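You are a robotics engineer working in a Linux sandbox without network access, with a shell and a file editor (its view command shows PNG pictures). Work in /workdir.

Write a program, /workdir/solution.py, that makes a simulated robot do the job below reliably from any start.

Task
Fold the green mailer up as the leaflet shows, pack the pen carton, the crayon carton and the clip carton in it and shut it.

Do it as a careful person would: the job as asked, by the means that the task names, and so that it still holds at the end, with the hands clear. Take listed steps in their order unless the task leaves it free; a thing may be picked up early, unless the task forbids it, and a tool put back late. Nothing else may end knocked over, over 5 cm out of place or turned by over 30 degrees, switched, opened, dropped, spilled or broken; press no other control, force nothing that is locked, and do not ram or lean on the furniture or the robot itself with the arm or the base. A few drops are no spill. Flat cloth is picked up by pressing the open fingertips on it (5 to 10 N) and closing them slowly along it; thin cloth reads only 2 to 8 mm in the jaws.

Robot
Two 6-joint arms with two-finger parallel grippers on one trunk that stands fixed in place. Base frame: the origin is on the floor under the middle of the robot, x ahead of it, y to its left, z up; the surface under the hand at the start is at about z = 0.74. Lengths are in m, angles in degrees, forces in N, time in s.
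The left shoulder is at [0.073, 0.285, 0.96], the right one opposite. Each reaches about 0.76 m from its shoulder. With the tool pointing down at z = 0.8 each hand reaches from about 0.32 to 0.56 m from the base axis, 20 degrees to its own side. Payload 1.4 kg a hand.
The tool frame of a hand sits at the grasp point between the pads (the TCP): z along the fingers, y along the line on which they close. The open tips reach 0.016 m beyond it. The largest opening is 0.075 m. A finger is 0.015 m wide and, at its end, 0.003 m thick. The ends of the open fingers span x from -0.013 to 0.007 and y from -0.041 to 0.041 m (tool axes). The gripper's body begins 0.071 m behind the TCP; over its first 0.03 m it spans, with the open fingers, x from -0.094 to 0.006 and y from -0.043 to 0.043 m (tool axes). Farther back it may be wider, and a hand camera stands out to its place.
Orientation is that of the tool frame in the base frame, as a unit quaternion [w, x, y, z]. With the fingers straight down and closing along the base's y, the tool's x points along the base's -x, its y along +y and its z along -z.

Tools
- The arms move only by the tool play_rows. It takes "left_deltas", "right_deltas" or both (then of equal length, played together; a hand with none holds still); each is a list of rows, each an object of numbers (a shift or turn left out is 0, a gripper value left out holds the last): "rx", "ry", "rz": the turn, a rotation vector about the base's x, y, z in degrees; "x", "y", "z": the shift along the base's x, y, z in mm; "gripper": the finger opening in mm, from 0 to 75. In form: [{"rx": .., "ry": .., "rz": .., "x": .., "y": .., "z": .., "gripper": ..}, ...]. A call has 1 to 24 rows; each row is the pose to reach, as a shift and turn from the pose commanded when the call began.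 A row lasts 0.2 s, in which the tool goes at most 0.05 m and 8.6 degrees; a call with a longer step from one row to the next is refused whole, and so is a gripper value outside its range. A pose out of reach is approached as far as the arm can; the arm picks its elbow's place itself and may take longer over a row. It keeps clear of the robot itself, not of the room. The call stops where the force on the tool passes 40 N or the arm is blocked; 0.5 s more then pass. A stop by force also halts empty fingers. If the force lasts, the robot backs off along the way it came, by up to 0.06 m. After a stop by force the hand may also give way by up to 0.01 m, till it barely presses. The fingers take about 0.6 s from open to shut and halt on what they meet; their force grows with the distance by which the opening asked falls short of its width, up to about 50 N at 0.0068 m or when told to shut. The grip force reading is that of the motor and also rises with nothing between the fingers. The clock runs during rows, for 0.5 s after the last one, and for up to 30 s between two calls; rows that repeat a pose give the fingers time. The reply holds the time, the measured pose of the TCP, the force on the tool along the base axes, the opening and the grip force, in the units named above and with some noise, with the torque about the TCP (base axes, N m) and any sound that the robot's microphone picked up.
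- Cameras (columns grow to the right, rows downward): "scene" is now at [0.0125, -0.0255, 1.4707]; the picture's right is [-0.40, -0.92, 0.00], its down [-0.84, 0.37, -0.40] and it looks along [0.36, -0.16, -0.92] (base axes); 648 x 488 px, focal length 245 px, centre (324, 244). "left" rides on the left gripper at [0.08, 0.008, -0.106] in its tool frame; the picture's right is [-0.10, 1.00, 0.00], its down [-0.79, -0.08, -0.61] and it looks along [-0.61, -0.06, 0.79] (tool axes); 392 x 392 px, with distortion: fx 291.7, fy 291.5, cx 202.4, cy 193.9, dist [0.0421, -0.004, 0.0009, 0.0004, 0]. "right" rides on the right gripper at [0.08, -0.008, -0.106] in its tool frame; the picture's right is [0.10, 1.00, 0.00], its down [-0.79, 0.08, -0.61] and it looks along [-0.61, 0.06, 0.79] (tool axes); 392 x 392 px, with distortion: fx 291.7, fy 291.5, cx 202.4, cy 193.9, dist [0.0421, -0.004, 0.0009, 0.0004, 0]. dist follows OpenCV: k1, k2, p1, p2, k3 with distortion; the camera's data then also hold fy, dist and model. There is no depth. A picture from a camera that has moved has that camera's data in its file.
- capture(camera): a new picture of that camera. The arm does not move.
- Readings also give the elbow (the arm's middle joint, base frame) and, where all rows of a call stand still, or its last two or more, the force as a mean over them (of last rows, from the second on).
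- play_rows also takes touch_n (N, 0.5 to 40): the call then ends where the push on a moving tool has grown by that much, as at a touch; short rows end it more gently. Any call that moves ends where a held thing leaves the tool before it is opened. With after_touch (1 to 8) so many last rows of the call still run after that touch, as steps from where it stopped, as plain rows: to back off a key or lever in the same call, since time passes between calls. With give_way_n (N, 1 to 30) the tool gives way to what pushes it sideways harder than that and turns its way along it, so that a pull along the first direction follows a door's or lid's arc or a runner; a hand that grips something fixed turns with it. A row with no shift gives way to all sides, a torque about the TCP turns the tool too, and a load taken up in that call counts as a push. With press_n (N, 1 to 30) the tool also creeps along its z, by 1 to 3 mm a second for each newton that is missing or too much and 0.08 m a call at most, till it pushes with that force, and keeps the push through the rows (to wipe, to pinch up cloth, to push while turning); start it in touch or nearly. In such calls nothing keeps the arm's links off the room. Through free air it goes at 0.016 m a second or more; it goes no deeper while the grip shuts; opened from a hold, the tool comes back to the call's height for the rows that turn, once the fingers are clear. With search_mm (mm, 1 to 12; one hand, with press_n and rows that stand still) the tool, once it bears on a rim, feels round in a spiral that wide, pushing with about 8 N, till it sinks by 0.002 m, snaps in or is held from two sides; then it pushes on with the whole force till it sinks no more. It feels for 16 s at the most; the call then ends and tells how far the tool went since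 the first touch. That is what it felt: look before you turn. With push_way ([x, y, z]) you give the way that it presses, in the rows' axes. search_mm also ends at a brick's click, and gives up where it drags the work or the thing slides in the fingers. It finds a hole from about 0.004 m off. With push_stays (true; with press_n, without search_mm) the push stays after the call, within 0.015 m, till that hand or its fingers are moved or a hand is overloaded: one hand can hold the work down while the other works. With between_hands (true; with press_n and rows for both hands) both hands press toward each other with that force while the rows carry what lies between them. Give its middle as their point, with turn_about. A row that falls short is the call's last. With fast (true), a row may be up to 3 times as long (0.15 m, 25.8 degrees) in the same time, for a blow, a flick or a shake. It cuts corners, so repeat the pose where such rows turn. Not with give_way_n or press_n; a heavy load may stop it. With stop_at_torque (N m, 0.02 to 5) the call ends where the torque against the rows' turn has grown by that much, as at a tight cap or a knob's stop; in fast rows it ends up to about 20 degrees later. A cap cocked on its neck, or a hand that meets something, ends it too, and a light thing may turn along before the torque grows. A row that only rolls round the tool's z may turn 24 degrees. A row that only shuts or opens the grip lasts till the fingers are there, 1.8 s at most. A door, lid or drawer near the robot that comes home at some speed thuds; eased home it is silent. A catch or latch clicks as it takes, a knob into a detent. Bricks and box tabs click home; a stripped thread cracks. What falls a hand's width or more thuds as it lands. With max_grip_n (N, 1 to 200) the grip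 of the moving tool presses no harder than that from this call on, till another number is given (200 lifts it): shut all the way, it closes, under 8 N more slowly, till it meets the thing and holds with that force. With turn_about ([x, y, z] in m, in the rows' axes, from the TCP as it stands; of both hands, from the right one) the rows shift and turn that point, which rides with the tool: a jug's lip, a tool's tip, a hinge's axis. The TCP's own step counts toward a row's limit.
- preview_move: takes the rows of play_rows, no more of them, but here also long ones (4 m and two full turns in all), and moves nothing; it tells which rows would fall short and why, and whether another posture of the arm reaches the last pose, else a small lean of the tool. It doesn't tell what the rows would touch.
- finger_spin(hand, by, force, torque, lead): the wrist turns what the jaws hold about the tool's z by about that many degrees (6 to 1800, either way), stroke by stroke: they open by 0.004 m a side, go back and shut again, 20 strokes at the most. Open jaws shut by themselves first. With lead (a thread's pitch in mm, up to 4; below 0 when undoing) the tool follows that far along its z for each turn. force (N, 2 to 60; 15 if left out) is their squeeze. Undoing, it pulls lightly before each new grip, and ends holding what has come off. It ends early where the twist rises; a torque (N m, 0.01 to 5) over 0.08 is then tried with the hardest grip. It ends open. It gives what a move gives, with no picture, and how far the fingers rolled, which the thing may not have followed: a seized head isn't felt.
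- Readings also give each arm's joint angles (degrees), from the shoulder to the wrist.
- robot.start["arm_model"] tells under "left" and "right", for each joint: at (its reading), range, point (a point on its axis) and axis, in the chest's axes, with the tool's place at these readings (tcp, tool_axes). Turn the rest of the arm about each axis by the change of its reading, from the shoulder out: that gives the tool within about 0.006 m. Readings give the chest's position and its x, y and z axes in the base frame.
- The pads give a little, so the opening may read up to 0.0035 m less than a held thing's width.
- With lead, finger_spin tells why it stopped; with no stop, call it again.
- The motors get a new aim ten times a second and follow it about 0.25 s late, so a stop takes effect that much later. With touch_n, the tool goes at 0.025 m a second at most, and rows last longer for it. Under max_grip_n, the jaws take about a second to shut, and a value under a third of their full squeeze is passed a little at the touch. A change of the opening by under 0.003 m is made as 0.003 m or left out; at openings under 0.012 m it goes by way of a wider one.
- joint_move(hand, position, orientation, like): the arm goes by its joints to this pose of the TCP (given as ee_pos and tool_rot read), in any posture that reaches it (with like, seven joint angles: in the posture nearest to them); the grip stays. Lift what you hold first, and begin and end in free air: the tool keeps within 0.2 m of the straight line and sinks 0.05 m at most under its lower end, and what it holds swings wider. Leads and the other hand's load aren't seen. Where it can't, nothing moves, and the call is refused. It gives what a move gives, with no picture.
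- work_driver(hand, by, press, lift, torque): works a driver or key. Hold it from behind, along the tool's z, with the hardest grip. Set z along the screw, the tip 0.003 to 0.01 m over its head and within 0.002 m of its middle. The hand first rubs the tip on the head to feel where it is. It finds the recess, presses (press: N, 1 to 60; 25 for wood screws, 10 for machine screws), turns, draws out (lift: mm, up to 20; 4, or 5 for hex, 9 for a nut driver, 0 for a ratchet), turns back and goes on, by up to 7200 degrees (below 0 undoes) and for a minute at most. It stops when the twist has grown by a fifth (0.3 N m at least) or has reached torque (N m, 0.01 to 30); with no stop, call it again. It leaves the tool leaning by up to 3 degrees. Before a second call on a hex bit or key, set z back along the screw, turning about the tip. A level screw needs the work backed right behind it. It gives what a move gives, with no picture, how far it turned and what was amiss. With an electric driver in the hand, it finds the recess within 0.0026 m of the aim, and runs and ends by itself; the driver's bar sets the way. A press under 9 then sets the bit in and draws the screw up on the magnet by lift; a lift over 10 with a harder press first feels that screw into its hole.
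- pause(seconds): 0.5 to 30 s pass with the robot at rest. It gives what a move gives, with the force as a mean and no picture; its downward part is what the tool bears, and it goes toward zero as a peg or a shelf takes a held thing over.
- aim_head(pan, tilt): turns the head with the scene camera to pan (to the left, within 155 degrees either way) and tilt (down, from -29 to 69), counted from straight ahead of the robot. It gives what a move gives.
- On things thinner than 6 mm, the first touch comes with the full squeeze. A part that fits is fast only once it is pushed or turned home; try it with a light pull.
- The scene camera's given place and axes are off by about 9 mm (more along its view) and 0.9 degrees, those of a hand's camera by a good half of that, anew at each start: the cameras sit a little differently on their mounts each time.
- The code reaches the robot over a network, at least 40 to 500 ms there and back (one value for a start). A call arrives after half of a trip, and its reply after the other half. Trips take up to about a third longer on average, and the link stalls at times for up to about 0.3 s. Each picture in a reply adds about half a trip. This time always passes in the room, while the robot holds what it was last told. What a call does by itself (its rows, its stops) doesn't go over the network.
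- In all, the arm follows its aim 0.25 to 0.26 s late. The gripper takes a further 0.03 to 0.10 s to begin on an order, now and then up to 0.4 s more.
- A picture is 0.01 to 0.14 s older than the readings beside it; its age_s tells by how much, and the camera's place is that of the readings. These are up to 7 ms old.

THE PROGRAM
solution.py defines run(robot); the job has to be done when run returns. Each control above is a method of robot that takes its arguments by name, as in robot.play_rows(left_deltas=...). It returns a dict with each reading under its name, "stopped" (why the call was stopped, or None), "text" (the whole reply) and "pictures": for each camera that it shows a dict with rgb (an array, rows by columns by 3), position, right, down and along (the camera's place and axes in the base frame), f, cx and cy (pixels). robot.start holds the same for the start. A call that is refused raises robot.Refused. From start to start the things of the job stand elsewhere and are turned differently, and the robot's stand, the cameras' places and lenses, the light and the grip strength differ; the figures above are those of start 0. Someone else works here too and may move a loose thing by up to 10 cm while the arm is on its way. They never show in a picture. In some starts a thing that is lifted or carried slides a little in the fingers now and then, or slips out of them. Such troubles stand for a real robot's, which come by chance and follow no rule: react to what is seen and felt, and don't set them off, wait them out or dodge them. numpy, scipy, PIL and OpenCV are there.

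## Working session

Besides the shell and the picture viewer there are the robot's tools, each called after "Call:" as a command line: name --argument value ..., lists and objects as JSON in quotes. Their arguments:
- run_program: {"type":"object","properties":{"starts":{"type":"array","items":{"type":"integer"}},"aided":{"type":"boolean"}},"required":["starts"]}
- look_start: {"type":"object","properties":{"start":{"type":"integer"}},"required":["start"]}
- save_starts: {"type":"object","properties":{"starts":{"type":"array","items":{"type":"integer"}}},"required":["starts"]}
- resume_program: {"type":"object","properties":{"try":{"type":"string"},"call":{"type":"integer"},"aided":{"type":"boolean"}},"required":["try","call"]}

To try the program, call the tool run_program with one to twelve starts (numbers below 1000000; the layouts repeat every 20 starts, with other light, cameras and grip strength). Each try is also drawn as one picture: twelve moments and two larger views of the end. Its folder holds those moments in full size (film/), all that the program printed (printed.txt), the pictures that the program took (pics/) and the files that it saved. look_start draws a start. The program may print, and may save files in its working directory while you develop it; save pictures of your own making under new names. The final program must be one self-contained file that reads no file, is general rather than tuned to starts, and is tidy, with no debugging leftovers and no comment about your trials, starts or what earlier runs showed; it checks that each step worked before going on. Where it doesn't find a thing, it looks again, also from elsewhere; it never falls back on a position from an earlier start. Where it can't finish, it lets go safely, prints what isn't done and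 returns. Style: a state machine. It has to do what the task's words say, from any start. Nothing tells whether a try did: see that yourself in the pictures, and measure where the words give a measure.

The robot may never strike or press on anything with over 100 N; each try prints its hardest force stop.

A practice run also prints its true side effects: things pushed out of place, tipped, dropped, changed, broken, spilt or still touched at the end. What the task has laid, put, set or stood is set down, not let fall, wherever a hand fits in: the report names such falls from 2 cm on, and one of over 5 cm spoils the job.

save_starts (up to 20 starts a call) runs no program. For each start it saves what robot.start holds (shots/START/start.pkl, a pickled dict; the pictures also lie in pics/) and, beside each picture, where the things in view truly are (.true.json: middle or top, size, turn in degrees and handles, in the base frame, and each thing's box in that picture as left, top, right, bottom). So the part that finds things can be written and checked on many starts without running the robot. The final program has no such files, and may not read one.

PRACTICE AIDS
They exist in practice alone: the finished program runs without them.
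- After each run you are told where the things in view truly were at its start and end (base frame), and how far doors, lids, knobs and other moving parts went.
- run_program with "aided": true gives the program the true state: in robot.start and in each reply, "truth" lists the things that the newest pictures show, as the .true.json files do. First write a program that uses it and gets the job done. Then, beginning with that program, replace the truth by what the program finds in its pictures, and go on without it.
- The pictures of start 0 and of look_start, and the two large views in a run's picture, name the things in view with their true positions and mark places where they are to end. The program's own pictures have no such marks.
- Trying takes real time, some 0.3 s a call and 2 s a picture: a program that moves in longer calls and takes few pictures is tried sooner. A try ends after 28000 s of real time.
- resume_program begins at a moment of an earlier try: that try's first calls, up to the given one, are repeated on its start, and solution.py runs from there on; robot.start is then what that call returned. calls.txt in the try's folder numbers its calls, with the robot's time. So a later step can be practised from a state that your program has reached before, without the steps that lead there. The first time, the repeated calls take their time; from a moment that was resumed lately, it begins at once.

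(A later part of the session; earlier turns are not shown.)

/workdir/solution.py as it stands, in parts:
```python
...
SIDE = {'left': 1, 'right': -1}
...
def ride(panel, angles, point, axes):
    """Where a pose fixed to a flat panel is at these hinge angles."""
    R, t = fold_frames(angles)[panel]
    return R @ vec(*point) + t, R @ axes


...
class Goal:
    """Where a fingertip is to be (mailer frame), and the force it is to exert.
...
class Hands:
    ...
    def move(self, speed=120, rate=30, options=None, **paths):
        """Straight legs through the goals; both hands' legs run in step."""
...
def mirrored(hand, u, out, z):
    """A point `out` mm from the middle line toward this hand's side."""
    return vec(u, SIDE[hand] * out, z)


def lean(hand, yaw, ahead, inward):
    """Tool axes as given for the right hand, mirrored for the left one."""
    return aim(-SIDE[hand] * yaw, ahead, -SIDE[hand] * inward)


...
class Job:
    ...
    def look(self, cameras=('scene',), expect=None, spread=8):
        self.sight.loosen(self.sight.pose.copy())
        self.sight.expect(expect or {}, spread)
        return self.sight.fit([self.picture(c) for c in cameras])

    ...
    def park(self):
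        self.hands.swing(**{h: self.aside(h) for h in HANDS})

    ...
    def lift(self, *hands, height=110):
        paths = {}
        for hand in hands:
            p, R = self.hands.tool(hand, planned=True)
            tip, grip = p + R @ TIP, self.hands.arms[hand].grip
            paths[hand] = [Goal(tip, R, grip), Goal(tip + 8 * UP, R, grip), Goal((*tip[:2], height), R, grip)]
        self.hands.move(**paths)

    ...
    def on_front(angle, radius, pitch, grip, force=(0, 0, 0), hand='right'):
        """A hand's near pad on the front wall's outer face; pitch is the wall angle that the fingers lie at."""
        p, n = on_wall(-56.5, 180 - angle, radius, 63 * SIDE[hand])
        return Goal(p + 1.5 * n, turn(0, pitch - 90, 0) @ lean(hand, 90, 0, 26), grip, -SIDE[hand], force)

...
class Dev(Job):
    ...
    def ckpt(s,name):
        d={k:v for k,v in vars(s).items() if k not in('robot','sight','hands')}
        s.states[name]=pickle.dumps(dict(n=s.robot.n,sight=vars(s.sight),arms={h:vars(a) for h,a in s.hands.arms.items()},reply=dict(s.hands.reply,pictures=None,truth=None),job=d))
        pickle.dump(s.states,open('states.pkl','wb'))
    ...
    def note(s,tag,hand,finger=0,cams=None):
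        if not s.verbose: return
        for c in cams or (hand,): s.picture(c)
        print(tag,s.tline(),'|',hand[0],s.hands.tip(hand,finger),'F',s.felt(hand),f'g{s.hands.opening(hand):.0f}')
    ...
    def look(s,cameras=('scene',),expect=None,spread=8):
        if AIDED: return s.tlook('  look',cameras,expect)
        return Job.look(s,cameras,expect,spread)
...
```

```bash
cd /workdir; cat src/f_walls.py src/g_sides.py; cat dev/harness.py dev/mk2.py
```

```text
    # -- front and back wall

    def free_wing(self):
        """Peel the right lid wing up a little, so that a finger can get under it."""
        self.hold('left', 188, 40, (80, 25, 20), 18, (0, -2.5))
        axes = lean('right', 0, 10, 10)
        self.hands.swing(right=Goal((190, -165, 80), axes, 60, -1))
        self.look(('scene', 'right'))
        tip, finger = self.peel('right', (194, -154.5), (0, 1), 62, axes, 60)
        self.hands.move(right=[Goal(p, axes, 60, finger) for p in (tip, (194, -162, tip[2]))], speed=80)
        self.look(('scene', 'right'), {'right lid wing': 14})

    @staticmethod
    def fork(hinge, angle, force=0.0, v=-101, grip=20):
        """The right hand's lower finger under the lid, which is raised about this hinge."""
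        p, n = on_wall(hinge, angle, 172 - hinge, v)
        way = blend(angle, (0, 0.15, 0.82, -0.55), (45, 0, 0.87, -0.5))
        return Goal(p + 2 * n, pointing(way, np.cross(n, way)), grip, -1, force * n)

    def scoop(self):
        axes = self.fork(0, 0).axes
        self.hands.swing(right=Goal((178, -190, 60), axes, 36, -1))
        self.hands.move(right=Goal((178, -176, 12), axes, 36, -1))
        self.hands.move(right=Goal((178, -168, 4), axes, 36, -1), speed=25)
        self.hands.move(right=Goal((172, -103, 6), axes, 20, -1), speed=60)
        self.note('under', 'right', -1)

    def crease_front(self):
        """With the front wall held down, lift all the rest, so that the wall stays raised."""
        self.hold('left', -95, 20, (72, 0, 25), 16)
        self.look()
        self.hands.move(right=[self.fork(-56.5, a, 1.5) for a in (10, 25, 45, 66)])
        self.note('up', 'right', -1, ('scene',))
        self.hands.move(right=[self.fork(-56.5, a) for a in (45, 25, 12)])
        self.unhold('left')
        self.look(('scene',), {'front wall': 22})

    def lift_back(self):
        self.hold('left', -25, -55, (85, 20, 22), 19)
        self.look()
        self.hands.move(right=[self.fork(56.5, a, 2 + a / 100) for a in (30, 50, 70, 90, 104)], speed=80)
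        self.note('up', 'right', -1, ('scene',))
        self.hands.move(right=[self.fork(56.5, 80), self.fork(56.5, 50, grip=40), self.fork(56.5, 50, v=-190, grip=40)])
        self.look(('scene', 'right'), {'back wall': 50})

    @staticmethod
    def behind_back(angle, force=0.0, v=-58, radius=68, ahead=0.0):
        p, n = on_wall(56.5, angle, radius, v)
        way = blend(angle, (40, 0.03, 0.9, -0.4), (90, -0.25, 0.8, -0.52), (130, -0.33, 0.67, -0.67)) + (ahead, 0, 0)
        return Goal(p - 7 * n, pointing(way, np.cross(UP, way)), 0, 0, force * (n + 0.2 * vec(n[2], 0, -n[0])))

    def bend_back(self):
        start, push = self.sight.angles['back wall'], self.behind_back

        def pushing(angle, extra=0.0):
            return push(angle, extra + blend(angle, (start, 0), (108, 2.5), (120, 6), (135, 8), (160, 9))[0])
        self.hands.swing(right=push(start, 0, -205, 85, 0.17))
        self.hands.move(right=[push(start - 14, 0, -170, 72, 0.15), push(start - 14)], speed=80)
        self.hands.move(right=[pushing(a) for a in (70, 90, 108)])
        self.sweep('right', pushing, 108, 138, step=11)
        self.hands.move(right=[push(125), push(100), push(72), push(60, 0, -180, 80, 0.2)])
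        self.unhold('left')
        self.park()
        self.look(('scene', 'left', 'right'), {'back wall': 68, 'lid': -12})

    @staticmethod
    def on_front(angle, radius, pitch, grip, force=(0, 0, 0), hand='right'):
        """A hand's near pad on the front wall's outer face; pitch is the wall angle that the fingers lie at."""
        p, n = on_wall(-56.5, 180 - angle, radius, 63 * SIDE[hand])
        return Goal(p + 1.5 * n, turn(0, pitch - 90, 0) @ lean(hand, 90, 0, 26), grip, -SIDE[hand], force)

    def raise_front(self):
        """Push the front wall up by its edge and take it between the fingers."""
        self.hold('left', 22, -5, (80, 1, 36), 18, (-2, 0))
        self.look()
        start = self.sight.angles['front wall']
        depth = min(73 * np.sin(np.radians(start)) - 4, 16)

        def push(angle, loaded=True, back=0, up=0):
            p, n = on_wall(-56.5, 180 - angle, 73, -63)
            out = unit(p - vec(-56.5, -63, BOARD / 2))
            normal, radial = blend(angle, (start, 0, 2.5), (start + 15, 2.5, 3.5), (50, 3.6, 2.5), (70, 4, 2))
            goal = self.on_front(angle, 73, 70, 50, loaded * (-normal * n - radial * out))
            goal.tip += depth * goal.axes[:, 2] - vec(back, 0, -up)
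            return goal
        self.hands.swing(right=push(start, False, 10, 50))
        self.hands.move(right=push(start, False, 10), speed=60)
        self.hands.move(right=[push(start, False), push(start)], speed=50)
        self.note('engaged', 'right', 1)
        self.hands.move(right=[push(a) for a in np.linspace(start, 72, 7)[1:]])
        self.note('up', 'right', 1, ('scene', 'right'))
        self.hands.move(right=[self.on_front(72, 46, 72, 12, (3, 0, -7)), self.on_front(72, 46, 72, 0, (0, 0, -7))], speed=25)
        self.note('gripped', 'right', 1, ('scene', 'right'))
        self.unhold('left')

    def bend_front(self):
        """Bend the gripped front wall well past upright, so that it stays raised."""
        def gripped(angle, grip=0, down=9):
            return self.on_front(angle, 46, angle + 1, grip, -down * UP)
        self.hands.swing(left=self.aside('left'))
        self.hands.move(right=[gripped(a) for a in (85, 100, 116, 126)], rate=20)
        self.note('over', 'right', 1, ('scene',))
        self.hands.move(right=[gripped(a, 0, 5) for a in (100, 76)], rate=20)
        self.hands.move(right=[gripped(74, 0, 0), gripped(74, 24, 0)])
        self.lift('right', height=120)
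        self.park()
        self.look(('scene', 'left', 'right'), {'front wall': 68})

    # -- ears and side walls

    def on_ear(self, hand, wall, angle, extra=None, radius=36, clear=5):
        """The shut fingers, from the side, against the outer face of an ear."""
        ear, ahead = f'{hand} {wall} ear', 1 if wall == 'back' else -1
        stand = self.sight.angles[f'{wall} wall'] + (0 if extra is None else 6 * np.cos(np.radians(angle)))
        p, R = ride(ear, {f'{wall} wall': stand, ear: angle},
                    mirrored(hand, ahead * 81, 100 + radius, -clear), np.eye(3))
        force = 0 if extra is None else extra + 1 + angle / 60
        p[2] = max(p[2], 24)
        return Goal(p, lean(hand, -78, 2 - 5 * ahead, 40), 0, 0, force * R[:, 2])

    def fold_ear(self, hand, wall):
        def push(angle, extra):
            return self.on_ear(hand, wall, angle, extra)
        start = self.sight.angles[f'{hand} {wall} ear']
        outside = self.on_ear(hand, wall, start, radius=75, clear=26)
        outside.tip[2] += 25
        self.hands.swing(**{hand: outside})
        self.hands.move(**{hand: [self.on_ear(hand, wall, start, clear=24)]}, speed=80)
        self.note('behind', hand, 0, ('scene',))
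        self.hands.move(**{hand: [push(a, 0) for a in np.linspace(start, 90, 5)[1:]]}, speed=80)
        self.note('in', hand, 0, ('scene',))
        self.sweep(hand, push, 90, 138, step=24)
        away = self.on_ear(hand, wall, 75, clear=45)
        away.tip[2] = 70
        self.hands.move(**{hand: [push(110, -2), self.on_ear(hand, wall, 80), away]}, speed=80)

    def nudge_wall(self, hand, wall):
        """Folding an ear drags its wall outward; push the wall back up."""
        ahead = 1 if wall == 'back' else -1

        def push(angle, out, force=0.0):
            p, n = on_wall(56.5, angle, 42, SIDE[hand] * out)
            mirror = vec(ahead, 1, 1)
            return Goal((p - 7 * n) * mirror, lean(hand, -78, 2 - 5 * ahead, 40), 0, 0, force * n * mirror)
        start = self.sight.angles[f'{wall} wall'] - 20
        outside = push(start, 150)
        outside.tip[2] += 25
        self.hands.swing(**{hand: outside})
        self.hands.move(**{hand: [push(start, 80), push(70, 80, 1), push(86, 80, 3)]}, speed=80)
        self.note('nudged', hand, 0, ('scene',))
        self.hands.move(**{hand: [push(60, 80), push(45, 80), outside]}, speed=80)

    @staticmethod
    def on_side(hand, outer, top, out):
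        """A point on the outer face of an inner wall, and the direction into that face."""
        angles = {f'{hand} outer wall': outer, f'{hand} wall top': top * 0.4, f'{hand} inner wall': top * 0.6}
        p, R = ride(f'{hand} inner wall', angles, mirrored(hand, -8, out, 0), np.eye(3))
        return p, R[:, 2]

    def free_side(self, hand):
        inward, axes = mirrored(hand, 0, -1, 0), lean(hand, 0, 8, 10)
        self.hands.swing(**{hand: Goal(mirrored(hand, 0, 262, 80), axes, 60, SIDE[hand])})
        self.look(('scene', hand))
        tip, finger = self.peel(hand, mirrored(hand, 0, 252, 0)[:2], inward[:2], 72, axes, 60, top=60, push=5.5)
        self.hands.move(**{hand: [Goal(p, axes, 60, finger) for p in (tip, mirrored(hand, 0, 265, tip[2]))]}, speed=80)

    def raise_side(self, hand):
        """Get under the fold and raise the outer wall onto the ears."""
        finger, axes = -SIDE[hand], lean(hand, 0, 15, 48)

        def raising(angle, radius, force):
            c, s = np.cos(np.radians(angle)), np.sin(np.radians(angle))
            return Goal(mirrored(hand, -8, 103.4 + radius * c + 3 * s, 1.5 + radius * s - 3 * c), axes, 0, finger,
                        mirrored(hand, 0, -force * s, force * c))
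        under = [Goal(mirrored(hand, -8, w, z), axes, 0, 0, mirrored(hand, 0, -force, 0))
                 for w, z, force in ((280, 60, 0), (268, 13, 0), (240, 8, 0), (189, 7, 2.5))]
        self.hands.swing(**{hand: under[0]})
        self.hands.move(**{hand: under[1]})
        self.hands.move(**{hand: under[2:]}, speed=60)
        self.note('under', hand, finger, ('scene',))
        self.hands.move(**{hand: [raising(20, 80, 2), raising(40, 72, 2)]}, speed=60)
        self.note('40', hand, finger, ('scene',))
        self.hands.move(**{hand: [raising(60, 68, 2), raising(76, 68, 2), raising(90, 68, 2)]}, speed=80)
        self.note('up', hand, finger, ('scene',))

    def roll_side(self, hand):
        """Lay the inner wall over the ears, ending astride of it and the outer wall."""
        finger = -SIDE[hand]

        def folding(top, out, tilt, grip, force):
            p, n = self.on_side(hand, 90, top, out)
            return Goal(p, lean(hand, 0, 15, tilt), grip, finger, force * n)
        self.hands.move(**{hand: [folding(40, 195, 48, 25, 1.5), folding(60, 222, 48, 55, 1.5), folding(75, 229, 42, 70, 2)]}, speed=80)
        self.note('75', hand, finger, ('scene',))
        self.hands.move(**{hand: [folding(92, 229, 30, 62, 2), self.astride(hand, 45, 14, 52)]}, speed=80)
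        self.note('astride', hand, -finger, ('scene',))

    @staticmethod
    def astride(hand, z, tilt, grip, down=0):
        return Goal(mirrored(hand, -8, 106, z), lean(hand, 0, 15, tilt), grip, SIDE[hand], -down * UP)

    def draw_walls(self, hand):
        """Stand both end walls upright by the top edges of this side's two ears."""
        axes = lean(hand, -80, 0, 50)

        def on(out, z, grip, down):
            return Goal(mirrored(hand, 0, out, z), axes, grip, 0, -down * UP)
        self.hands.swing(**{hand: on(92, 120, 75, 0)})
        self.hands.move(**{hand: on(92, 82, 75, 0)})
        self.hands.move(**{hand: [on(92, 72, 75, 0), on(92, 70, 75, 9)]}, speed=25)
        self.note('on ears', hand, 0, ('scene', hand))
        for step in ((88, 67, 55, 10), (82, 63, 35, 10), (78, 58, 18, 10)):
            self.hands.move(**{hand: [on(*step)] * 2}, speed=25)
            self.note(str(step), hand, 0, ('scene',))
import pickle
np.set_printoptions(precision=1,suppress=True,linewidth=170)
class Count:
    def __init__(s,r): s.r=r;s.n=0;s.start=r.start;s.Refused=r.Refused;s.truth={};s.log=[]
    def __getattr__(s,k):
        def f(**kw):
            s.n+=1;r=getattr(s.r,k)(**kw)
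            if k=='capture':
                for t in r.get('truth',[]): s.truth[t['name'].replace('green mailer ','')]=t
            elif k!='preview_move':
                s.truth={}
                odd={a:b for a,b in r.items() if a not in s.start and 'allow' not in a and 'mean' not in a and 'pressing' not in a and a not in('truth','stops so far','stopped','text','pictures')}
                if odd: print('  !!',s.n,str(odd)[:230])
            return r
        return f
AB=lambda n:''.join(w[0] for w in n.split()) if n!='lid' else 'lid'
class Dev(Job):
    states={};shots=[];verbose=True
    def ckpt(s,name):
        d={k:v for k,v in vars(s).items() if k not in('robot','sight','hands')}
        s.states[name]=pickle.dumps(dict(n=s.robot.n,sight=vars(s.sight),arms={h:vars(a) for h,a in s.hands.arms.items()},reply=dict(s.hands.reply,pictures=None,truth=None),job=d))
        pickle.dump(s.states,open('states.pkl','wb'))
    def picture(s,c):
        r=s.robot.capture(camera=c);p=r['pictures'][c];j=s.hands.joints()
        s.shots.append(dict(n=s.robot.n,name=c,pic=p,joints=j,truth=r.get('truth'),x=s.sight.x.copy(),cov=s.sight.cov.copy(),mount=s.sight.mount,grip={h:s.hands.opening(h) for h in HANDS}))
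        return s.sight.view(c,p,j)
    def tr(s): return {n:t['now'] for n,t in s.robot.truth.items() if 'now' in t}
    def tline(s):
        b=s.robot.truth.get('green mailer')
        return ' '.join(f'{AB(n)}={a:.0f}' for n,a in sorted(s.tr().items()) if abs(a)>1.5)+(f" @{b['centre'][0]*1000:.0f},{b['centre'][1]*1000:.0f},{b['yaw']+90:.0f}"+(f" tilt{b['tilt']}" if b['tilt'] else '') if b else '')
    def note(s,tag,hand,finger=0,cams=None):
        if not s.verbose: return
        for c in cams or (hand,): s.picture(c)
        print(tag,s.tline(),'|',hand[0],s.hands.tip(hand,finger),'F',s.felt(hand),f'g{s.hands.opening(hand):.0f}')
    def felt(s,hand):
        H=s.hands;q=read_joints(H.reply,hand);qc=inverse(hand,*H.arms[hand].cmd,q)[0];p,R,P,A=forward(hand,q)
        w=1/(JOINT_DRAG*JOINT_STIFFNESS);J=np.cross(A,p+R@TIP-P)
        return H.frame()[1].T@np.linalg.lstsq(J*w[:,None],(qc-q)*JOINT_STIFFNESS*w,rcond=None)[0]
    def tlook(s,tag,cams=('scene',),kw=None):
        "pose from the pictures, angles from the truth"
        V=[s.picture(c) for c in cams];s.sight.expect({n:a for n,a in s.sight.angles.items()},3);s.sight.expect(kw or {},8);s.sight.expect(s.tr(),0.5);s.sight.loosen(s.sight.pose.copy());f=s.sight.fit(V,(20,14,10,7,5,4,3,3))
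        print(tag,s.tline(),'| est',s.sight.pose*[1,1,57.3],round(f,2),' '.join(f'{AB(n)}~{a:.0f}' for n,a in s.sight.angles.items() if n not in s.tr() and abs(a)>2))
    def look(s,cameras=('scene',),expect=None,spread=8):
        if AIDED: return s.tlook('  look',cameras,expect)
        return Job.look(s,cameras,expect,spread)
AIDED=True
def run(robot):
    r=Count(robot)
    if STATE:
        d=pickle.loads(STATE);r.n=d['n'];r.start=d['reply']
        j=Dev.__new__(Dev);j.robot=r;j.sight=Sight.__new__(Sight);vars(j.sight).update(d['sight']);j.hands=Hands(r,j.sight);vars(j).update(d['job'])
        for h in HANDS: vars(j.hands.arms[h]).update(d['arms'][h])
    else: j=Dev(r)
    try: job(j)
    except Trouble as e: print('TROUBLE',e)
    finally: pickle.dump(j.shots,open('shots.pkl','wb'))

def frame(z,x):
    z=unit(vec(*z));x=vec(*x);x=unit(x-z*(x@z));return np.c_[x,np.cross(z,x),z]
def preview(j,**paths):
    "paths: hand -> list of (tip, axes); short rows are returned"
    H=j.hands;d={}
    for h,P in paths.items():
        d[h+'_deltas']=[];c=H.arms[h].cmd
        for tip,R in P:
            p,R=forward(h,H.posture(h,Goal(tip,R,0)))[:2]
            d[h+'_deltas'].append(dict(zip(('x','y','z','rx','ry','rz'),np.r_[p-c[0],np.degrees(rotvec(R@c[1].T))].tolist())))
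    return j.robot.preview_move(**d)
import sys,glob,pickle
a=sys.argv[1:]
src=''.join(open(f).read() for f in sorted(glob.glob('src/*.py'))+['dev/harness.py',f'dev/{a[0]}.py'])
st=None
if len(a)>1:
    run=glob.glob(f'runs/{a[1]}*')[0];st=pickle.load(open(run+'/states.pkl','rb'))[a[2]];print('resume',run.split('/')[1],pickle.loads(st)['n'])
open('solution.py','w').write(src+f'\nSTATE={st!r}\n')
```

```bash
cd /workdir; cat src/c_sight.py; cat dev/w2.py dev/w3_latch.py dev/z1.py dev/chk.py dev/show.py
```

```text
# -------------------------------------------------------------------- seeing

class View:
    """One picture, with the pose of its camera as last estimated."""

    def __init__(self, name, picture, joints):
        self.name, self.joints = name, joints
        self.rgb = cv2.GaussianBlur(np.asarray(picture['rgb'], np.float32), (0, 0), 0.6)
        self.focal = vec(picture['f'], picture.get('fy', picture['f']))
        self.centre = vec(picture['cx'], picture['cy'])
        self.k1, self.k2 = picture['dist'][:2] if 'dist' in picture else (0, 0)
        axes = np.c_[picture['right'], picture['down'], picture['along']]
        self.given = Rotation.from_matrix(axes).as_matrix(), 1000 * vec(*picture['position'])
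        self.R, self.eye = self.given
        self.slack = np.zeros(6)
        r, g, b = self.rgb.transpose(2, 0, 1)
        self.light = (r + g + b) / 3
        self.green = (g - (2 * r + b) / 3) / (r + g + b + 20)

    def project(self, points):
        local = (points - self.eye) @ self.R
        xy = local[..., :2] / np.maximum(local[..., 2:], 1)
        r2 = np.minimum((xy ** 2).sum(-1, keepdims=True), 3)
        return xy * (1 + self.k1 * r2 + self.k2 * r2 ** 2) * self.focal + self.centre

    def rays(self, pixels):
        bent = xy = (pixels - self.centre) / self.focal
        for _ in range(3):
            r2 = np.minimum((xy ** 2).sum(-1, keepdims=True), 3)
            xy = bent / (1 + self.k1 * r2 + self.k2 * r2 ** 2)
        return np.concatenate([xy, np.ones_like(xy[..., :1])], -1) @ self.R.T

    def inside(self, pixels, margin=0):
        size = vec(*self.light.shape[::-1])
        return ((pixels > margin) & (pixels < size - 1 - margin)).all(-1)

    @staticmethod
    def sample(image, pixels):
        return map_coordinates(image, [pixels[..., 1], pixels[..., 0]], order=1, mode='nearest')


class Sight:
    """Joint estimate of the cameras' and arms' errors and of the mailer's state.

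    The mailer's outline is matched to the pictures. That calibrates the robot
    while the blank lies flat, and afterwards tracks its pose and its creases.
    """
    SCENE, POSE, FOLDS = slice(0, 6), slice(30, 33), slice(33, 33 + len(HINGES))
    JOINTS = {'left': slice(6, 12), 'right': slice(18, 24)}
    MOUNT = {'left': slice(12, 18), 'right': slice(24, 30)}
    SLACK = np.r_[[1.5] * 3, np.radians([0.4] * 3)]
    GREEN = 0.045

    def __init__(self, start):
        arm = np.r_[np.radians([1.2, 3, 3, 3.5, 2, 2.5]), [5] * 3, np.radians([0.5] * 3)]
        spread = np.r_[[8] * 3, np.radians([0.7] * 3), arm, arm, 1, 1, 0.01, [0.05] * len(HINGES)]
        self.x, self.cov = np.zeros(len(spread)), np.diag(spread ** 2)
        self.mount = {}
        for hand in HANDS:
            R_cam, eye = View(hand, start['pictures'][hand], None).given
            p, R = read_pose(start, hand)
            self.mount[hand] = R.T @ R_cam, R.T @ (eye - p)

    @property
    def pose(self):
        return self.x[self.POSE]

    @property
    def angles(self):
        return dict(zip(HINGES, self.x[self.FOLDS]))

    def shape(self):
        return Shape(self.pose, self.angles)

    def offsets(self, hand):
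        return self.x[self.JOINTS[hand]]

    def reset(self, index, value, spread):
        self.x[index] = value
        self.cov[index, :] = self.cov[:, index] = 0
        self.cov[index, index] = spread ** 2

    def expect(self, angles, spread):
        for name, angle in angles.items():
            self.reset(self.FOLDS.start + HINGES.index(name), angle, spread)

    def loosen(self, pose):
        for i, spread in enumerate((15, 15, 0.1)):
            self.reset(self.POSE.start + i, pose[i], spread)

    def view(self, name, picture, joints):
        """A View, with the joint angles that belong to a hand camera's given pose."""
        view = View(name, picture, dict(joints))
        if name in HANDS:
            R = view.given[0] @ self.mount[name][0].T
            view.joints[name] = inverse(name, view.given[1] - R @ self.mount[name][1], R, joints[name])[0]
        self.place(view)
        return view

    def place(self, view):
        """Set the view's camera pose; return its twists by state and by slack."""
        twists = np.zeros((len(self.x), 6))
        if view.name == 'scene':
            e = self.x[self.SCENE]
            view.R, view.eye = spin(e[3:]) @ view.given[0], view.given[1] + e[:3]
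            twists[self.SCENE] = np.vstack([twist_along(np.eye(3)), twist_about(np.eye(3), view.eye)])
            return twists, np.zeros((6, 6))
        hand, e = view.name, self.x[self.MOUNT[view.name]]
        p, R, points, axes = forward(hand, view.joints[hand] + self.offsets(hand))
        p, R = p + view.slack[:3], spin(view.slack[3:]) @ R
        view.R, view.eye = R @ spin(e[3:]) @ self.mount[hand][0], p + R @ (self.mount[hand][1] + e[:3])
        view.tool = p, R
        twists[self.JOINTS[hand]] = twist_about(axes, points)
        twists[self.MOUNT[hand]] = np.vstack([twist_along(R.T), twist_about(R.T, view.eye)])
        return twists, np.vstack([twist_along(np.eye(3)), twist_about(np.eye(3), p)])

    def hidden(self, view):
        """Mask of the pixels in which the arms may stand."""
        mask = np.zeros(view.light.shape, np.uint8)
        for hand in HANDS:
            if hand == view.name:
                continue
            p, R, joints, _ = forward(hand, view.joints[hand] + self.offsets(hand))
            links = [(joints[1], joints[2], 55), (joints[2], joints[3], 50), (joints[3], joints[4], 45),
                     (joints[4], p + R @ vec(-44, 0, -85), 52), (p + R @ vec(-30, 0, -60), p, 22),
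                     (p + R @ vec(0, 0, -100), p + R @ vec(80, 0, -106), 18)]
            for a, b, radius in links:
                for point in np.linspace(a, b, 14):
                    depth = (point - view.eye) @ view.R[:, 2]
                    if depth > 60:
                        at = np.clip(view.project(point), -2000, 2000).astype(int)
                        cv2.circle(mask, tuple(at.tolist()), int(view.focal[0] * radius / depth), 1, -1)
        return mask

    # -- matching the outline

    def match(self, view, shape, reach):
        """Look for the outline within `reach` mm of where the shape puts it.

        Gives, per edge point found: its panel, the miss in px, and the miss's
        gradient by a twist of that point.
        """
        points, out, normal = shape.edges()
        pixels = view.project(points)
        depth = (points - view.eye) @ view.R[:, 2]
        tangent = unit(view.project(points + np.cross(normal, out)) - pixels)
        across = tangent @ vec([0, 1], [-1, 0])
        slope = np.stack([((view.project(points + e) - pixels) * across).sum(1) for e in np.eye(3)], 1)
        sign = np.sign((slope * out).sum(1))[:, None]
        across, slope = across * sign, slope * sign
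        lean = (slope * normal).sum(1)
        points = points + normal * np.sign(lean)[:, None] * BOARD / 2
        pixels, rim = view.project(points), np.abs(lean) * BOARD
        keep = np.flatnonzero(view.inside(pixels, 4) & (depth > 60))
        keep = keep[view.mask[pixels[keep, 1].astype(int), pixels[keep, 0].astype(int)] == 0]
        for px in (1.5, 4):
            keep = keep[shape.hit(view.eye, view.rays(pixels[keep] + px * across[keep]))[0] < 0]
        keep = keep[shape.hit(view.eye, view.rays(pixels[keep] - (rim[keep, None] + 2) * across[keep]))[0] >= 0]
        if not len(keep):
            return np.zeros(0, int), np.zeros(0), np.zeros((0, 6)), 0
        limit = np.clip(reach * view.focal[0] / depth[keep], 2, 40)
        steps = np.arange(-np.ceil(limit.max()) - 1, limit.max() + 1.5, 0.5)
        line = pixels[keep, None] + steps[None, :, None] * across[keep, None]

        def along(image, shift):
            return view.sample(image, line + np.reshape(shift, (-1, 1, 1)) * across[keep, None])
        rise = along(view.light, 0.6) - along(view.light, -0.6)
        plausible = ((along(view.green, -2 - rim[keep]) > self.GREEN) & (along(view.green, 2) < self.GREEN)
                     & (np.abs(steps) <= limit[:, None]) & view.inside(line, 3))
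        best = np.clip(np.argmax(rise * plausible, 1), 1, len(steps) - 2)
        rows = np.arange(len(keep))
        a, b, c = (rise[rows, best + k] for k in (-1, 0, 1))
        found = plausible[rows, best] & (b > 5) & (b >= a) & (b >= c)
        miss = steps[best] + 0.25 * (a - c) / np.minimum(a - 2 * b + c, -1e-6)
        wrench = np.hstack([slope, np.cross(points, slope)])[keep]
        return EDGE_PANEL[keep][found], miss[found], wrench[found], len(keep)

    def fit(self, views, reaches=(14, 10, 7, 5, 4, 3, 3)):
        """Update the estimate from these views; gives the share of outline that fits."""
        n, prior = len(self.x), self.x.copy()
        weight = np.zeros((n + 6 * len(views),) * 2)
        weight[:n, :n] = np.linalg.inv(self.cov)
        weight[n:, n:] = np.diag(np.tile(self.SLACK, len(views)) ** -2)
        for view in views:
            self.place(view)
            view.mask = self.hidden(view)
        for reach in reaches:
            shape = self.shape()
            pose_twists, fold_twists = shape.twists()
            H = weight.copy()
            g = weight @ np.r_[prior - self.x, -np.ravel([v.slack for v in views])]
            fitting = sought = 0
            for k, view in enumerate(views):
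                twists, slack_twists = self.place(view)
                panel, miss, wrench, count = self.match(view, shape, reach)
                J = np.zeros((len(miss), len(H)))
                J[:, :n] = -wrench @ twists.T
                J[:, n + 6 * k:n + 6 * k + 6] = -wrench @ slack_twists.T
                J[:, self.POSE] = wrench @ pose_twists.T
                J[:, self.FOLDS] = wrench @ fold_twists.T * CARRIERS[panel]
                scale = np.maximum(np.linalg.norm(wrench[:, :3], axis=1) * reach / 4, 0.4)
                w = 1 / (1 + (miss / scale) ** 2) / (2 * scale) ** 2
                H += J.T @ (J * w[:, None])
                g += J.T @ (w * miss)
                view.fitting = fitting_here = int((np.abs(miss) < 2 * scale).sum())
                view.sought = count
                fitting, sought = fitting + fitting_here, sought + count
            step = np.linalg.solve(H, g)
            self.x += step[:n]
            for k, view in enumerate(views):
                view.slack += step[n + 6 * k:n + 6 * k + 6]
        self.cov = np.linalg.inv(H)[:n, :n]
        for view in views:
            self.place(view)
        return fitting / max(sought, 30)

    def search(self, view, yaws, cell=4.0):
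        """Coarse pose of the mailer, by laying its outline over the table's green."""
        xs, ys = np.meshgrid(np.arange(-100, 1000, cell), np.arange(-700, 700, cell), indexing='ij')
        grid = np.stack([xs, ys, np.full_like(xs, TABLE_Z)], -1)
        pixels = view.project(grid)
        light, green = view.sample(view.light, pixels), view.sample(view.green, pixels) > self.GREEN
        seen = view.inside(pixels) & (view.sample(self.hidden(view), pixels) == 0)
        bare = ~green & (light > 0.6 * np.percentile(light[seen], 85))
        evidence = np.float32(seen * (green * 1.0 - bare))
        rays, pad, best = grid.reshape(-1, 3) - view.eye, 60, (-np.inf, None)
        for yaw in yaws:
            cover = Shape((*self.pose[:2], yaw), self.angles).hit(view.eye, rays)[0] >= 0
            score = cv2.matchTemplate(np.pad(evidence, pad), np.float32(cover.reshape(xs.shape)), cv2.TM_CCORR)
            shift = (vec(*np.unravel_index(score.argmax(), score.shape)) - pad) * cell
            best = max(best, (score.max() / cover.sum(), vec(*self.pose[:2] + shift, yaw)), key=lambda b: b[0])
        return best

    def fit_fingertips(self, hand, views, opening):
        """Correct a hand camera's mount by where its own fingertips show."""
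        view = views[0]
        image = np.median([v.rgb[..., 1] for v in views], 0)
        self.place(view)
        tips = np.array([view.tool[0] + view.tool[1] @ vec(5, s * (opening / 2 + 1.5), 16) for s in (-1, 1)])
        seen = [find_fingertip(image, guess) for guess in view.project(tips)]
        if any(pixel is None for pixel in seen):
            return False
        prior, part = self.x.copy(), self.MOUNT[hand]
        for _ in range(3):
            twists = self.place(view)[0][part]
            J = np.zeros((4, len(self.x)))
            for i, tw in enumerate(twists):
                moved = tips - 1e-3 * (tw[:3] + np.cross(tw[3:], tips))
                J[:, part.start + i] = (view.project(moved) - view.project(tips)).ravel() / 1e-3
            miss = (seen - view.project(tips)).ravel() + J @ (self.x - prior)
            gain = self.cov @ J.T @ np.linalg.inv(J @ self.cov @ J.T + 0.6 ** 2 * np.eye(4))
            self.x = prior + gain @ miss
        self.cov -= gain @ J @ self.cov
        return True


def find_fingertip(image, guess, half=34):
    """The upper end of the dark finger near a guessed pixel, or None."""
    x0, y0 = np.round(guess).astype(int) - half
    window = cv2.resize(np.float32(image[y0:y0 + 2 * half + 12, x0:x0 + 2 * half]), None, fx=4, fy=4)
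    ground, finger = np.median(window[:half * 2]), np.percentile(window, 4)
    _, labels, stats, _ = cv2.connectedComponentsWithStats(np.uint8(window < (ground + finger) / 2))
    rooted = [i for i in np.unique(labels[-1]) if i and stats[i, cv2.CC_STAT_TOP] > 0]
    if not rooted or ground - finger < 15:
        return None
    rows, cols = np.nonzero(labels == max(rooted, key=lambda i: stats[i, cv2.CC_STAT_AREA]))
    top = rows < rows.min() + 8
    return vec(x0, y0) + (vec(cols[top].mean(), rows.min()) + 0.5) / 4 - 0.5


def job(j):
    H=j.hands
    j.unhold('left');j.look()
    a=j.sight.angles['front wall']
    def fw(a,r,g,F=(0,0,0),off=0):
        G=j.on_front(a,r,max(a,66),g,F,'left');G.tip[0]-=off;return G
    G=fw(a,46,44,off=18);U=fw(a,46,44,off=18);U.tip-=70*U.axes[:,2]
    H.swing(left=U);H.move(left=G,speed=60)
    H.move(left=[fw(a,46,12,off=4),fw(a,46,0,(0,0,-4))],speed=25);H.move(left=fw(68,46,0,(0,0,-10)));j.look()
    j.raise_side('right')
    H.move(left=fw(92,46,0,(0,0,-10)));j.look();j.ckpt('up')
    j.roll_side('right');j.ckpt('astride')
    for z,t,g in ((38,7,42),(32,0,26)):
        try: H.move(right=j.astride('right',z,t,g),speed=40)
        except Trouble as e: print(e)
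        j.note(f'p{g}','right',-1,('scene',))
    j.ckpt('p26')
    for a in (78,83,87,92):
        H.move(left=fw(a,46,0,(0,0,-9)));j.note(f'w{a}','left',-1,('scene',))
        for g in (14,0,0):
            try: H.move(right=[j.astride('right',30,0,g)]*3,speed=40)
            except Trouble as e: print(e)
        j.note(f' pinch','right',-1,('scene','right'))
        try: H.move(right=[j.astride('right',30,0,0,10)]*3,speed=40)
        except Trouble as e: print(e)
        j.note(f' down','right',-1,('scene',))
        try: H.move(right=[j.astride('right',30,0,0),j.astride('right',30,0,26),j.astride('right',30,0,26)],speed=40)
        except Trouble as e: print(e)
        j.note(f' open','right',-1,('scene',))
def job(j):
    H=j.hands;hand='right';finger=-SIDE[hand]
    def fw(a,F=9): return j.on_front(a,46,a,0,(0,0,-F),'left')
    def folding(total, r, tilt, grip, force, drag=0.0):
        top=np.clip(total-35,5,95)
        angles = {f'{hand} outer wall': 90, f'{hand} wall top': top, f'{hand} inner wall': total-top}
        p, R = ride(f'{hand} inner wall', angles, mirrored(hand, -8, 183+r, 0), np.eye(3))
        return Goal(p, lean(hand, 0, 15, tilt), grip, finger, force * R[:,2]+drag*SIDE[hand]*R[:,1])
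    H.move(left=fw(THETA))
    H.move(right=[folding(30, 15, 48, 25, 1.5), folding(50, 38, 48, 55, 1.5), folding(75, 40, 42, 62, 2,.5)], speed=80)
    j.note('A',hand,finger,('scene',));j.look()
    for s in ((95,45,24,58,2.2,1),(115,52,8,57,2,1.2),(140,58,0,48,2,1.2),(160,61,0,32,1.5,1),(172,62,0,18,1,1),(180,62,0,0,0,0),(180,62,0,0,0,0),(165,62,0,30,0,0)):
        try: H.move(right=folding(*s),speed=60)
        except Trouble as e: print(e)
        j.note(str(s),hand,finger,('scene',))
    j.picture('right')
THETA=91
def job(j):
    j.drag((355,-35,0));j.park();j.look();j.ckpt('drag')
    j.free_wing();j.ckpt('wing')
    j.scoop();j.unhold('left');j.ckpt('under')
    j.crease_front();j.ckpt('creased')
    j.lift_back();j.ckpt('lifted')
    j.bend_back();j.ckpt('back')
exec(open('/workdir/dev/base.py').read())
KO=np.load('/workdir/dev/ko.npy')
KN='tip f1 f2 corner corner rail root motor cam stalk J5m l5 J4 fore fore elbow'.split()
def frames(hand,q):
    s=-SIDE[hand];local=vec([0,0,s],[0,1,0],[0,1,0],[0,1,0],[s,0,0],[0,0,s]);R,t=np.eye(3),vec(60,-300*s,960);F=[]
    for at,axis,angle in zip(JOINT_AT,local,q-JOINT_ZERO):
        p=R@at+t;R=R@spin(axis*angle);t=p-R@at;F.append((R,p))
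    F.append((R,R@TCP_AT+t));return F
def spheres(h,q):
    F=frames(h,q);return np.array([F[int(k[0])][0]@k[1:4]+F[int(k[0])][1] for k in KO])
def cloud(w):
    P=[];T=[]
    for s in (-1,1):
        for d in np.arange(0,97,4.):
            xm=max(-7-.8*d,-73)
            for x in np.linspace(xm,7,2+int((7-xm)/6)):
                for y in (max(0,.25*(d-50)),3+.28*d*(1-.5*(7-x)/(7-xm))): P.append((x,s*(w/2+y),16-d));T.append('f%+d'%s if d>14 else 'tip%+d'%s)
    for x in np.linspace(-94,6,11):
        for y in np.linspace(-43,43,9):
            for z in (-71,-100): P.append((x,y,z));T.append('body')
    for s in (-1,1):
        for x in (-60,-30,5): P.append((x,s*(w/2+32),-108));T.append('root')
    for a in np.radians(np.arange(0,360,30)):
        for z in (-115,-135,-160): P.append((-44+33*np.cos(a),33*np.sin(a),z));T.append('motor')
    for x in (66,94):
        for y in (-22,22):
            for z in (-100,-125): P.append((x,y,z));T.append('cam')
    for x in (20,40,60): P.append((x,0,-120));T.append('cam')
    return np.array(P),np.array(T)
from scipy.ndimage import distance_transform_edt
DM=[distance_transform_edt(PANEL_MAP!=i)/2 for i in range(len(NAMES))]
AB=lambda n:''.join(w[0] for w in n.split()) if n not in('lid','base') else n
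def fake(pose):
    H=Hands.__new__(Hands);S=Sight.__new__(Sight);S.x=np.zeros(60);S.x[S.POSE]=pose[0],pose[1],np.radians(pose[2]);H.sight=S;return H
def check(tag,angles,pose=(380,-30,0),near=12,**goals):
    H=fake(pose);o,A=H.frame();sp={};out=f'{tag}:';fr=fold_frames(angles)
    for h,g in goals.items():
        try: q=H.posture(h,g)
        except Trouble as e: out+=f' [{h[0]} IK {str(e)[-36:]}]';continue
        pt=TIP+vec(0,g.finger*g.grip/2,0);p,R,P,Ax=forward(h,q);J=np.cross(Ax,p+R@pt-P)
        qc=q+J@(A@g.force)/JOINT_STIFFNESS;sp[h]=[spheres(h,q),spheres(h,qc)]
        lim=np.degrees(np.minimum(np.minimum(q,qc)-JOINT_MIN,JOINT_MAX-np.maximum(q,qc)));lim[2]=min(lim[2],np.degrees(q[2])-35)
        body=min(np.maximum(s[:,0]-163,s[:,2]-842).__sub__(KO[:,4]).min() for s in sp[h])
        C,T=cloud(g.grip);X=(p+C@R.T-o)@A;hits={}
        for i,n in enumerate(NAMES):
            L=(X-fr[n][1])@fr[n][0];c=np.clip(np.round(L[:,:2]*2+700),0,1399).astype(int)
            d=np.hypot(DM[i][c[:,1],c[:,0]],np.maximum(np.abs(L[:,2]-1.5)-1.5,0))
            if abs(fr[n][0][2,2])>.999 and fr[n][1][2]<1: continue
            for part in set(T):
                m=d[T==part].min()
                if m<near: hits[f'{part}>{AB(n)}']=m
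        low={part:X[T==part,2].min() for part in('cam','body','root','motor')};lp=min(low,key=low.get)
        out+=f' [{h[0]}'+(f' J{lim.argmin()+1}lim{lim.min():.0f}' if lim.min()<12 else '')+(f' robot{body:.0f}' if body<40 else '')+(f' {lp}z{low[lp]:.0f}' if low[lp]<35 else '')+''.join(f' {k}:{v:.0f}' for k,v in sorted(hits.items()))+']'
    if len(sp)==2:
        gs=[(np.linalg.norm(a[:,None]-b,axis=-1)-KO[:,4][:,None]-KO[:,4]).min() for a in sp['left'] for b in sp['right']]
        out+=f' gap {gs[0]:.0f}/{min(gs):.0f}'
        a,b=sp['left'][np.argmin(gs)//2],sp['right'][np.argmin(gs)%2];k=(np.linalg.norm(a[:,None]-b,axis=-1)-KO[:,4][:,None]-KO[:,4]).argmin();out+=f' ({KN[k//len(KO)]}-{KN[k%len(KO)]})'
    print(out)
import sys,glob,json
from PIL import Image,ImageDraw
# show.py [run] [first] [last] : contact sheet of a run's pictures, scene cropped about the mailer
runs=sorted(glob.glob('runs/*'),key=lambda s:int(s.split('/')[1].split('_')[0]))
a=sys.argv[1:]
run=runs[-1] if not a or a[0]=='-' else glob.glob(f'runs/{a[0]}_*')[0]
fs=[f for f in sorted(glob.glob(run+'/pics/*.png')) if '/000_' not in f]
if len(a)>1: fs=eval('fs['+a[1]+']') if ':' in a[1] else [fs[int(i)] for i in a[1].split(',')]
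import numpy as np
S=int(a[2]) if len(a)>2 else 440
cols=min(len(fs),max(1,1800//S));ims=[]
for f in fs:
    im=Image.open(f).convert('RGB')
    if im.width==im.height: im=im.rotate(180)
    else:
        c=json.load(open(f.replace('.png','.json')));X=np.array([0.37,0,0.8])-c['position'];z=X@c['along']
        u=c['cx']+c['f']*(X@c['right'])/z;v=c['cy']+c['f']*(X@c['down'])/z;r=c['f']*0.36
        im=im.crop((int(u-r),int(v-r),int(u+r),int(v+r)))
    im=im.resize((S,S),Image.LANCZOS);ImageDraw.Draw(im).text((3,3),f.split('/')[-1],fill=(255,0,0));ims.append(im)
W=Image.new('RGB',(cols*S,((len(ims)+cols-1)//cols)*S))
for j,im in enumerate(ims): W.paste(im,((j%cols)*S,(j//cols)*S))
W.save('v/a.png');print(run,len(fs))
```

View /workdir/start0/pics/000_scene.png

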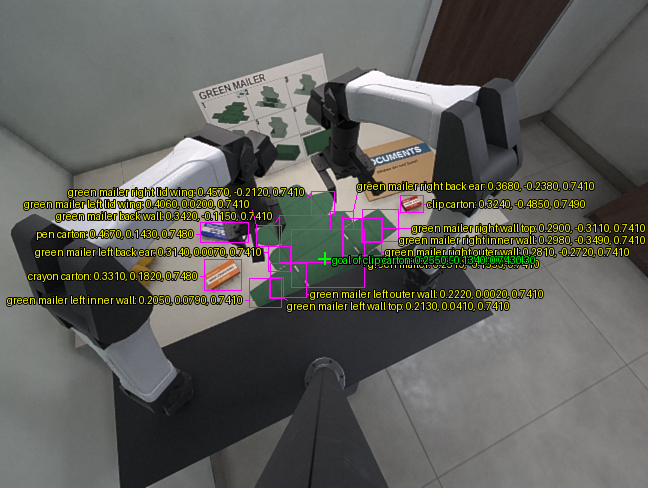

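```bash
cd /workdir; cat > dev/w4.py <<'E'
def job(j):
    H=j.hands;hand='right';finger=-SIDE[hand]
    def fw(a,F=9,g=0): return j.on_front(a,46,a,g,(0,0,-F),'left')
    def folding(total, r, tilt, grip, force, drag=0.0):
        top=np.clip(total-35,5,95)
        angles = {f'{hand} outer wall': 90, f'{hand} wall top': top, f'{hand} inner wall': total-top}
        p, R = ride(f'{hand} inner wall', angles, mirrored(hand, -8, 183+r, 0), np.eye(3))
        return Goal(p, lean(hand, 0, 15, tilt), grip, finger, force * R[:,2]+drag*SIDE[hand]*R[:,1])
    def go(*S):
        for s in S:
            try: H.move(right=folding(*s),speed=60)
            except Trouble as e: print(e)
    H.move(left=fw(80))
    H.move(right=[folding(30, 15, 48, 25, 1.5), folding(50, 38, 48, 55, 1.5), folding(75, 40, 42, 62, 2,.5)], speed=80)
    j.look()
    go((95,45,24,58,2.2,1),(115,52,8,57,2,1.2),(140,58,0,48,2,1.2));j.note('140',hand,finger,('scene',))
    for a in (80,82,84,86,88):
        H.move(left=fw(a))
        go((160,61,0,32,1.5,1),(172,62,0,18,1,1),(180,62,0,0,0,0));j.note(f'w{a}',hand,finger,('scene',))
        if H.sounds: break
        go((150,60,0,40,1,0))
    go((165,62,0,30,0,0))
    j.ckpt('latched')
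    H.move(left=[fw(85,0),fw(85,0,30),fw(85,0,30)]);j.note('rel','left',0,('scene',))
    j.lift('left','right');j.park();j.look(('scene','left','right'))
E
python dev/mk2.py w4 066 up; sed -n '/def raise_front/,/def [a-z_]*(self):$/p' runs/040*/solution.py | head -5; grep -n "def " runs/040*/solution.py | tail -28
```

```text
resume 066_start8 170
856:    def sweep(self, hand, goal_at, start, end, step=18, most=6.0):
875:    def peel(self, hand, edge, inward, length, axes, grip, top=45, push=6.5, lift=2.5):
880:        def go(*steps, **how):
901:    def free_wing(self):
911:    def fork(hinge, angle, force=0.0, v=-101, grip=20):
917:    def scoop(self):
925:    def crease_front(self):
935:    def lift_back(self):
944:    def behind_back(angle, force=0.0, v=-62, radius=68, ahead=0.0):
949:    def bend_back(self):
952:        def pushing(angle, extra=0.0):
963:    def bend_front(self):
969:        def push(angle, extra=None, back=0, up=0):
993:    def __init__(s,r): s.r=r;s.n=0;s.start=r.start;s.Refused=r.Refused;s.truth={};s.log=[]
994:    def __getattr__(s,k):
995:        def f(**kw):
1008:    def ckpt(s,name):
1012:    def picture(s,c):
1016:    def tr(s): return {n:t['now'] for n,t in s.robot.truth.items() if 'now' in t}
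1017:    def tline(s):
1020:    def note(s,tag,hand,finger=0,cams=None):
1024:    def felt(s,hand):
1028:    def tlook(s,tag,cams=('scene',),kw=None):
1032:    def look(s,cameras=('scene',),expect=None,spread=8):
1036:def run(robot):
1047:def frame(z,x):
1049:def preview(j,**paths):
1058:def job(j):
```

Call:
resume_program --try "066_start8" --call 170 --aided true

```text
start 8: the program ran to its end; ended at 314 s after 45 calls; force stops 0; side effects: none; picture: runs/069_start8/film.png
truly, at the start (base frame, m): green mailer middle [0.373, -0.047, 0.741], turned -86.0 degrees; pen carton middle [0.566, 0.187, 0.748], turned -64.0 degrees; green mailer inside top [0.377, -0.047, 0.743], turned -86.0 degrees; crayon carton middle [0.404, 0.281, 0.748], turned -97.0 degrees; clip carton middle [0.422, -0.38, 0.749], turned -116.0 degrees; green mailer right front ear middle [0.291, -0.179, 0.741], turned to -0.0 degrees (shut 90.0, open 0.0); green mailer front wall middle [0.28, -0.054, 0.741], turned to 0.0 degrees (shut 90.0, open 0.0); green mailer right outer wall middle [0.383, -0.187, 0.741], turned to -0.0 degrees (shut 90.0, open 0.0); green mailer right wall top middle [0.386, -0.226, 0.741], turned to 0.0 degrees (shut 90.0, open 0.0); green mailer right inner wall middle [0.389, -0.265, 0.741], turned to 0.0 degrees (shut 90.0, open 0.0); green mailer right back ear middle [0.473, -0.165, 0.741], turned to 0.0 degrees (shut 90.0, open 0.0); green mailer back wall middle [0.466, -0.04, 0.741], turned to -0.0 degrees (shut 90.0, open 0.0); green mailer left front ear middle [0.272, 0.071, 0.741], turned to -0.0 degrees (shut 90.0, open 0.0); green mailer left outer wall middle [0.363, 0.093, 0.741], turned to -0.0 degrees (shut 90.0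, open 0.0); green mailer right lid wing middle [0.565, -0.152, 0.741], turned to 0.0 degrees (shut 90.0, open 0.0); green mailer left back ear middle [0.455, 0.085, 0.741], turned to 0.0 degrees (shut 90.0, open 0.0)
truly, at the end (base frame, m): green mailer middle [0.392, -0.061, 0.742], turned -90.0 degrees; pen carton middle [0.566, 0.189, 0.748], turned -64.0 degrees; green mailer inside top [0.396, -0.061, 0.743], turned -90.0 degrees; crayon carton middle [0.404, 0.281, 0.748], turned -97.0 degrees; clip carton middle [0.422, -0.38, 0.749], turned -116.0 degrees; green mailer right wall top middle [0.392, -0.211, 0.801], turned to 37.9 degrees (shut 90.0, open 0.0); green mailer right inner wall middle [0.392, -0.178, 0.819], turned to 67.7 degrees (shut 90.0, open 0.0); green mailer left inner wall middle [0.392, 0.158, 0.742], turned to 0.2 degrees (shut 90.0, open 0.0); green mailer right front ear middle [0.342, -0.17, 0.783], turned to 68.0 degrees (shut 90.0, open 0.0); green mailer right outer wall middle [0.392, -0.187, 0.77], turned to 50.5 degrees (shut 90.0, open 0.0); green mailer left wall top middle [0.392, 0.119, 0.742], turned to 0.3 degrees (shut 90.0, open 0.0); green mailer left front ear middle [0.32, 0.064, 0.773], turned to 0.1 degrees (shut 90.0, open 0.0); green mailer left outer wall middle [0.392, 0.079, 0.742], turned to 0.2 degrees (shut 90.0, open 0.0); green mailer right back ear middle [0.483, -0.186, 0.742], turned to 0.3 degrees (shut 90.0, open 0.0); green mailer left back ear middle [0.483, 0.064, 0.742], turned to 1.1 degrees (shut 90.0, open 0.0); green mailer front wall middle [0.32, -0.061, 0.774], turned to 65.1 degrees (shut 90.0, open 0.0)
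truly, parts that move: green mailer right front ear turns from 90 (shut) to 0 (open) degrees: -0 at the start, -0 to 110.8 on the way, 68 at the end; green mailer front wall turns from 90 (shut) to 0 (open) degrees: 0 at the start, 0 to 91.7 on the way, 65.1 at the end; green mailer right outer wall turns from 90 (shut) to 0 (open) degrees: -0 at the start, -0 to 93.6 on the way, 50.5 at the end; green mailer right wall top turns from 90 (shut) to 0 (open) degrees: 0 at the start, 0 to 72.5 on the way, 37.9 at the end; green mailer right inner wall turns from 90 (shut) to 0 (open) degrees: 0 at the start, 0 to 115.4 on the way, 67.7 at the end; green mailer right back ear turns from 90 (shut) to 0 (open) degrees: 0 at the start, 0 to 0.6 on the way, 0.3 at the end; green mailer back wall turns from 90 (shut) to 0 (open) degrees: -0 at the start, -0.3 to 0.2 on the way, 0.2 at the end; green mailer left front ear turns from 90 (shut) to 0 (open) degrees: -0 at the start, -0 to 0.1 on the way, 0.1 at the end
  look fw=80 rfe=110 riw=33 row=94 rwt=40 @399,-41,-1 | est [391.8 -29.9   1.3] 0.86 rlw~19
140 fw=80 rfe=89 riw=75 row=88 rwt=71 @399,-41,-1 | r [ -8.  -60.4  29.9] F [ 0.1 -0.8 -3. ] g48
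w80 fw=80 rfe=90 riw=114 row=90 rwt=66 @398,-40,-1 | r [ -7.4 -93.4  12.3] F [ 0.6  0.6 -4.3] g8
w82 fw=82 rfe=90 riw=114 row=90 rwt=66 @398,-40,-1 | r [ -9.5 -93.   10.5] F [ 0.4  0.3 -2.5] g8
w84 fw=84 rfe=90 riw=115 row=90 rwt=65 @398,-40,-1 | r [-10.3 -93.4  10. ] F [ 0.2  0.2 -1.6] g8
w86 fw=86 rfe=90 riw=114 row=90 rwt=66 @398,-40,-1 | r [ -9.3 -93.7   9.7] F [ 0.2  0.4 -2. ] g8
w88 fw=88 rfe=90 riw=115 row=90 rwt=64 @398,-40,-1 | r [ -9.8 -92.9  10.9] F [ 0.5  0.3 -2.9] g8
rel fw=84 rfe=89 riw=104 row=89 rwt=59 @399,-44,-1 | l [-50.   64.2  45.3] F [-0.4  1.   2.1] g30
  look fw=65 rfe=68 riw=68 row=50 rwt=38 @392,-61,0 | est [387.2 -48.5   1.9] 0.75 rlw~20
```

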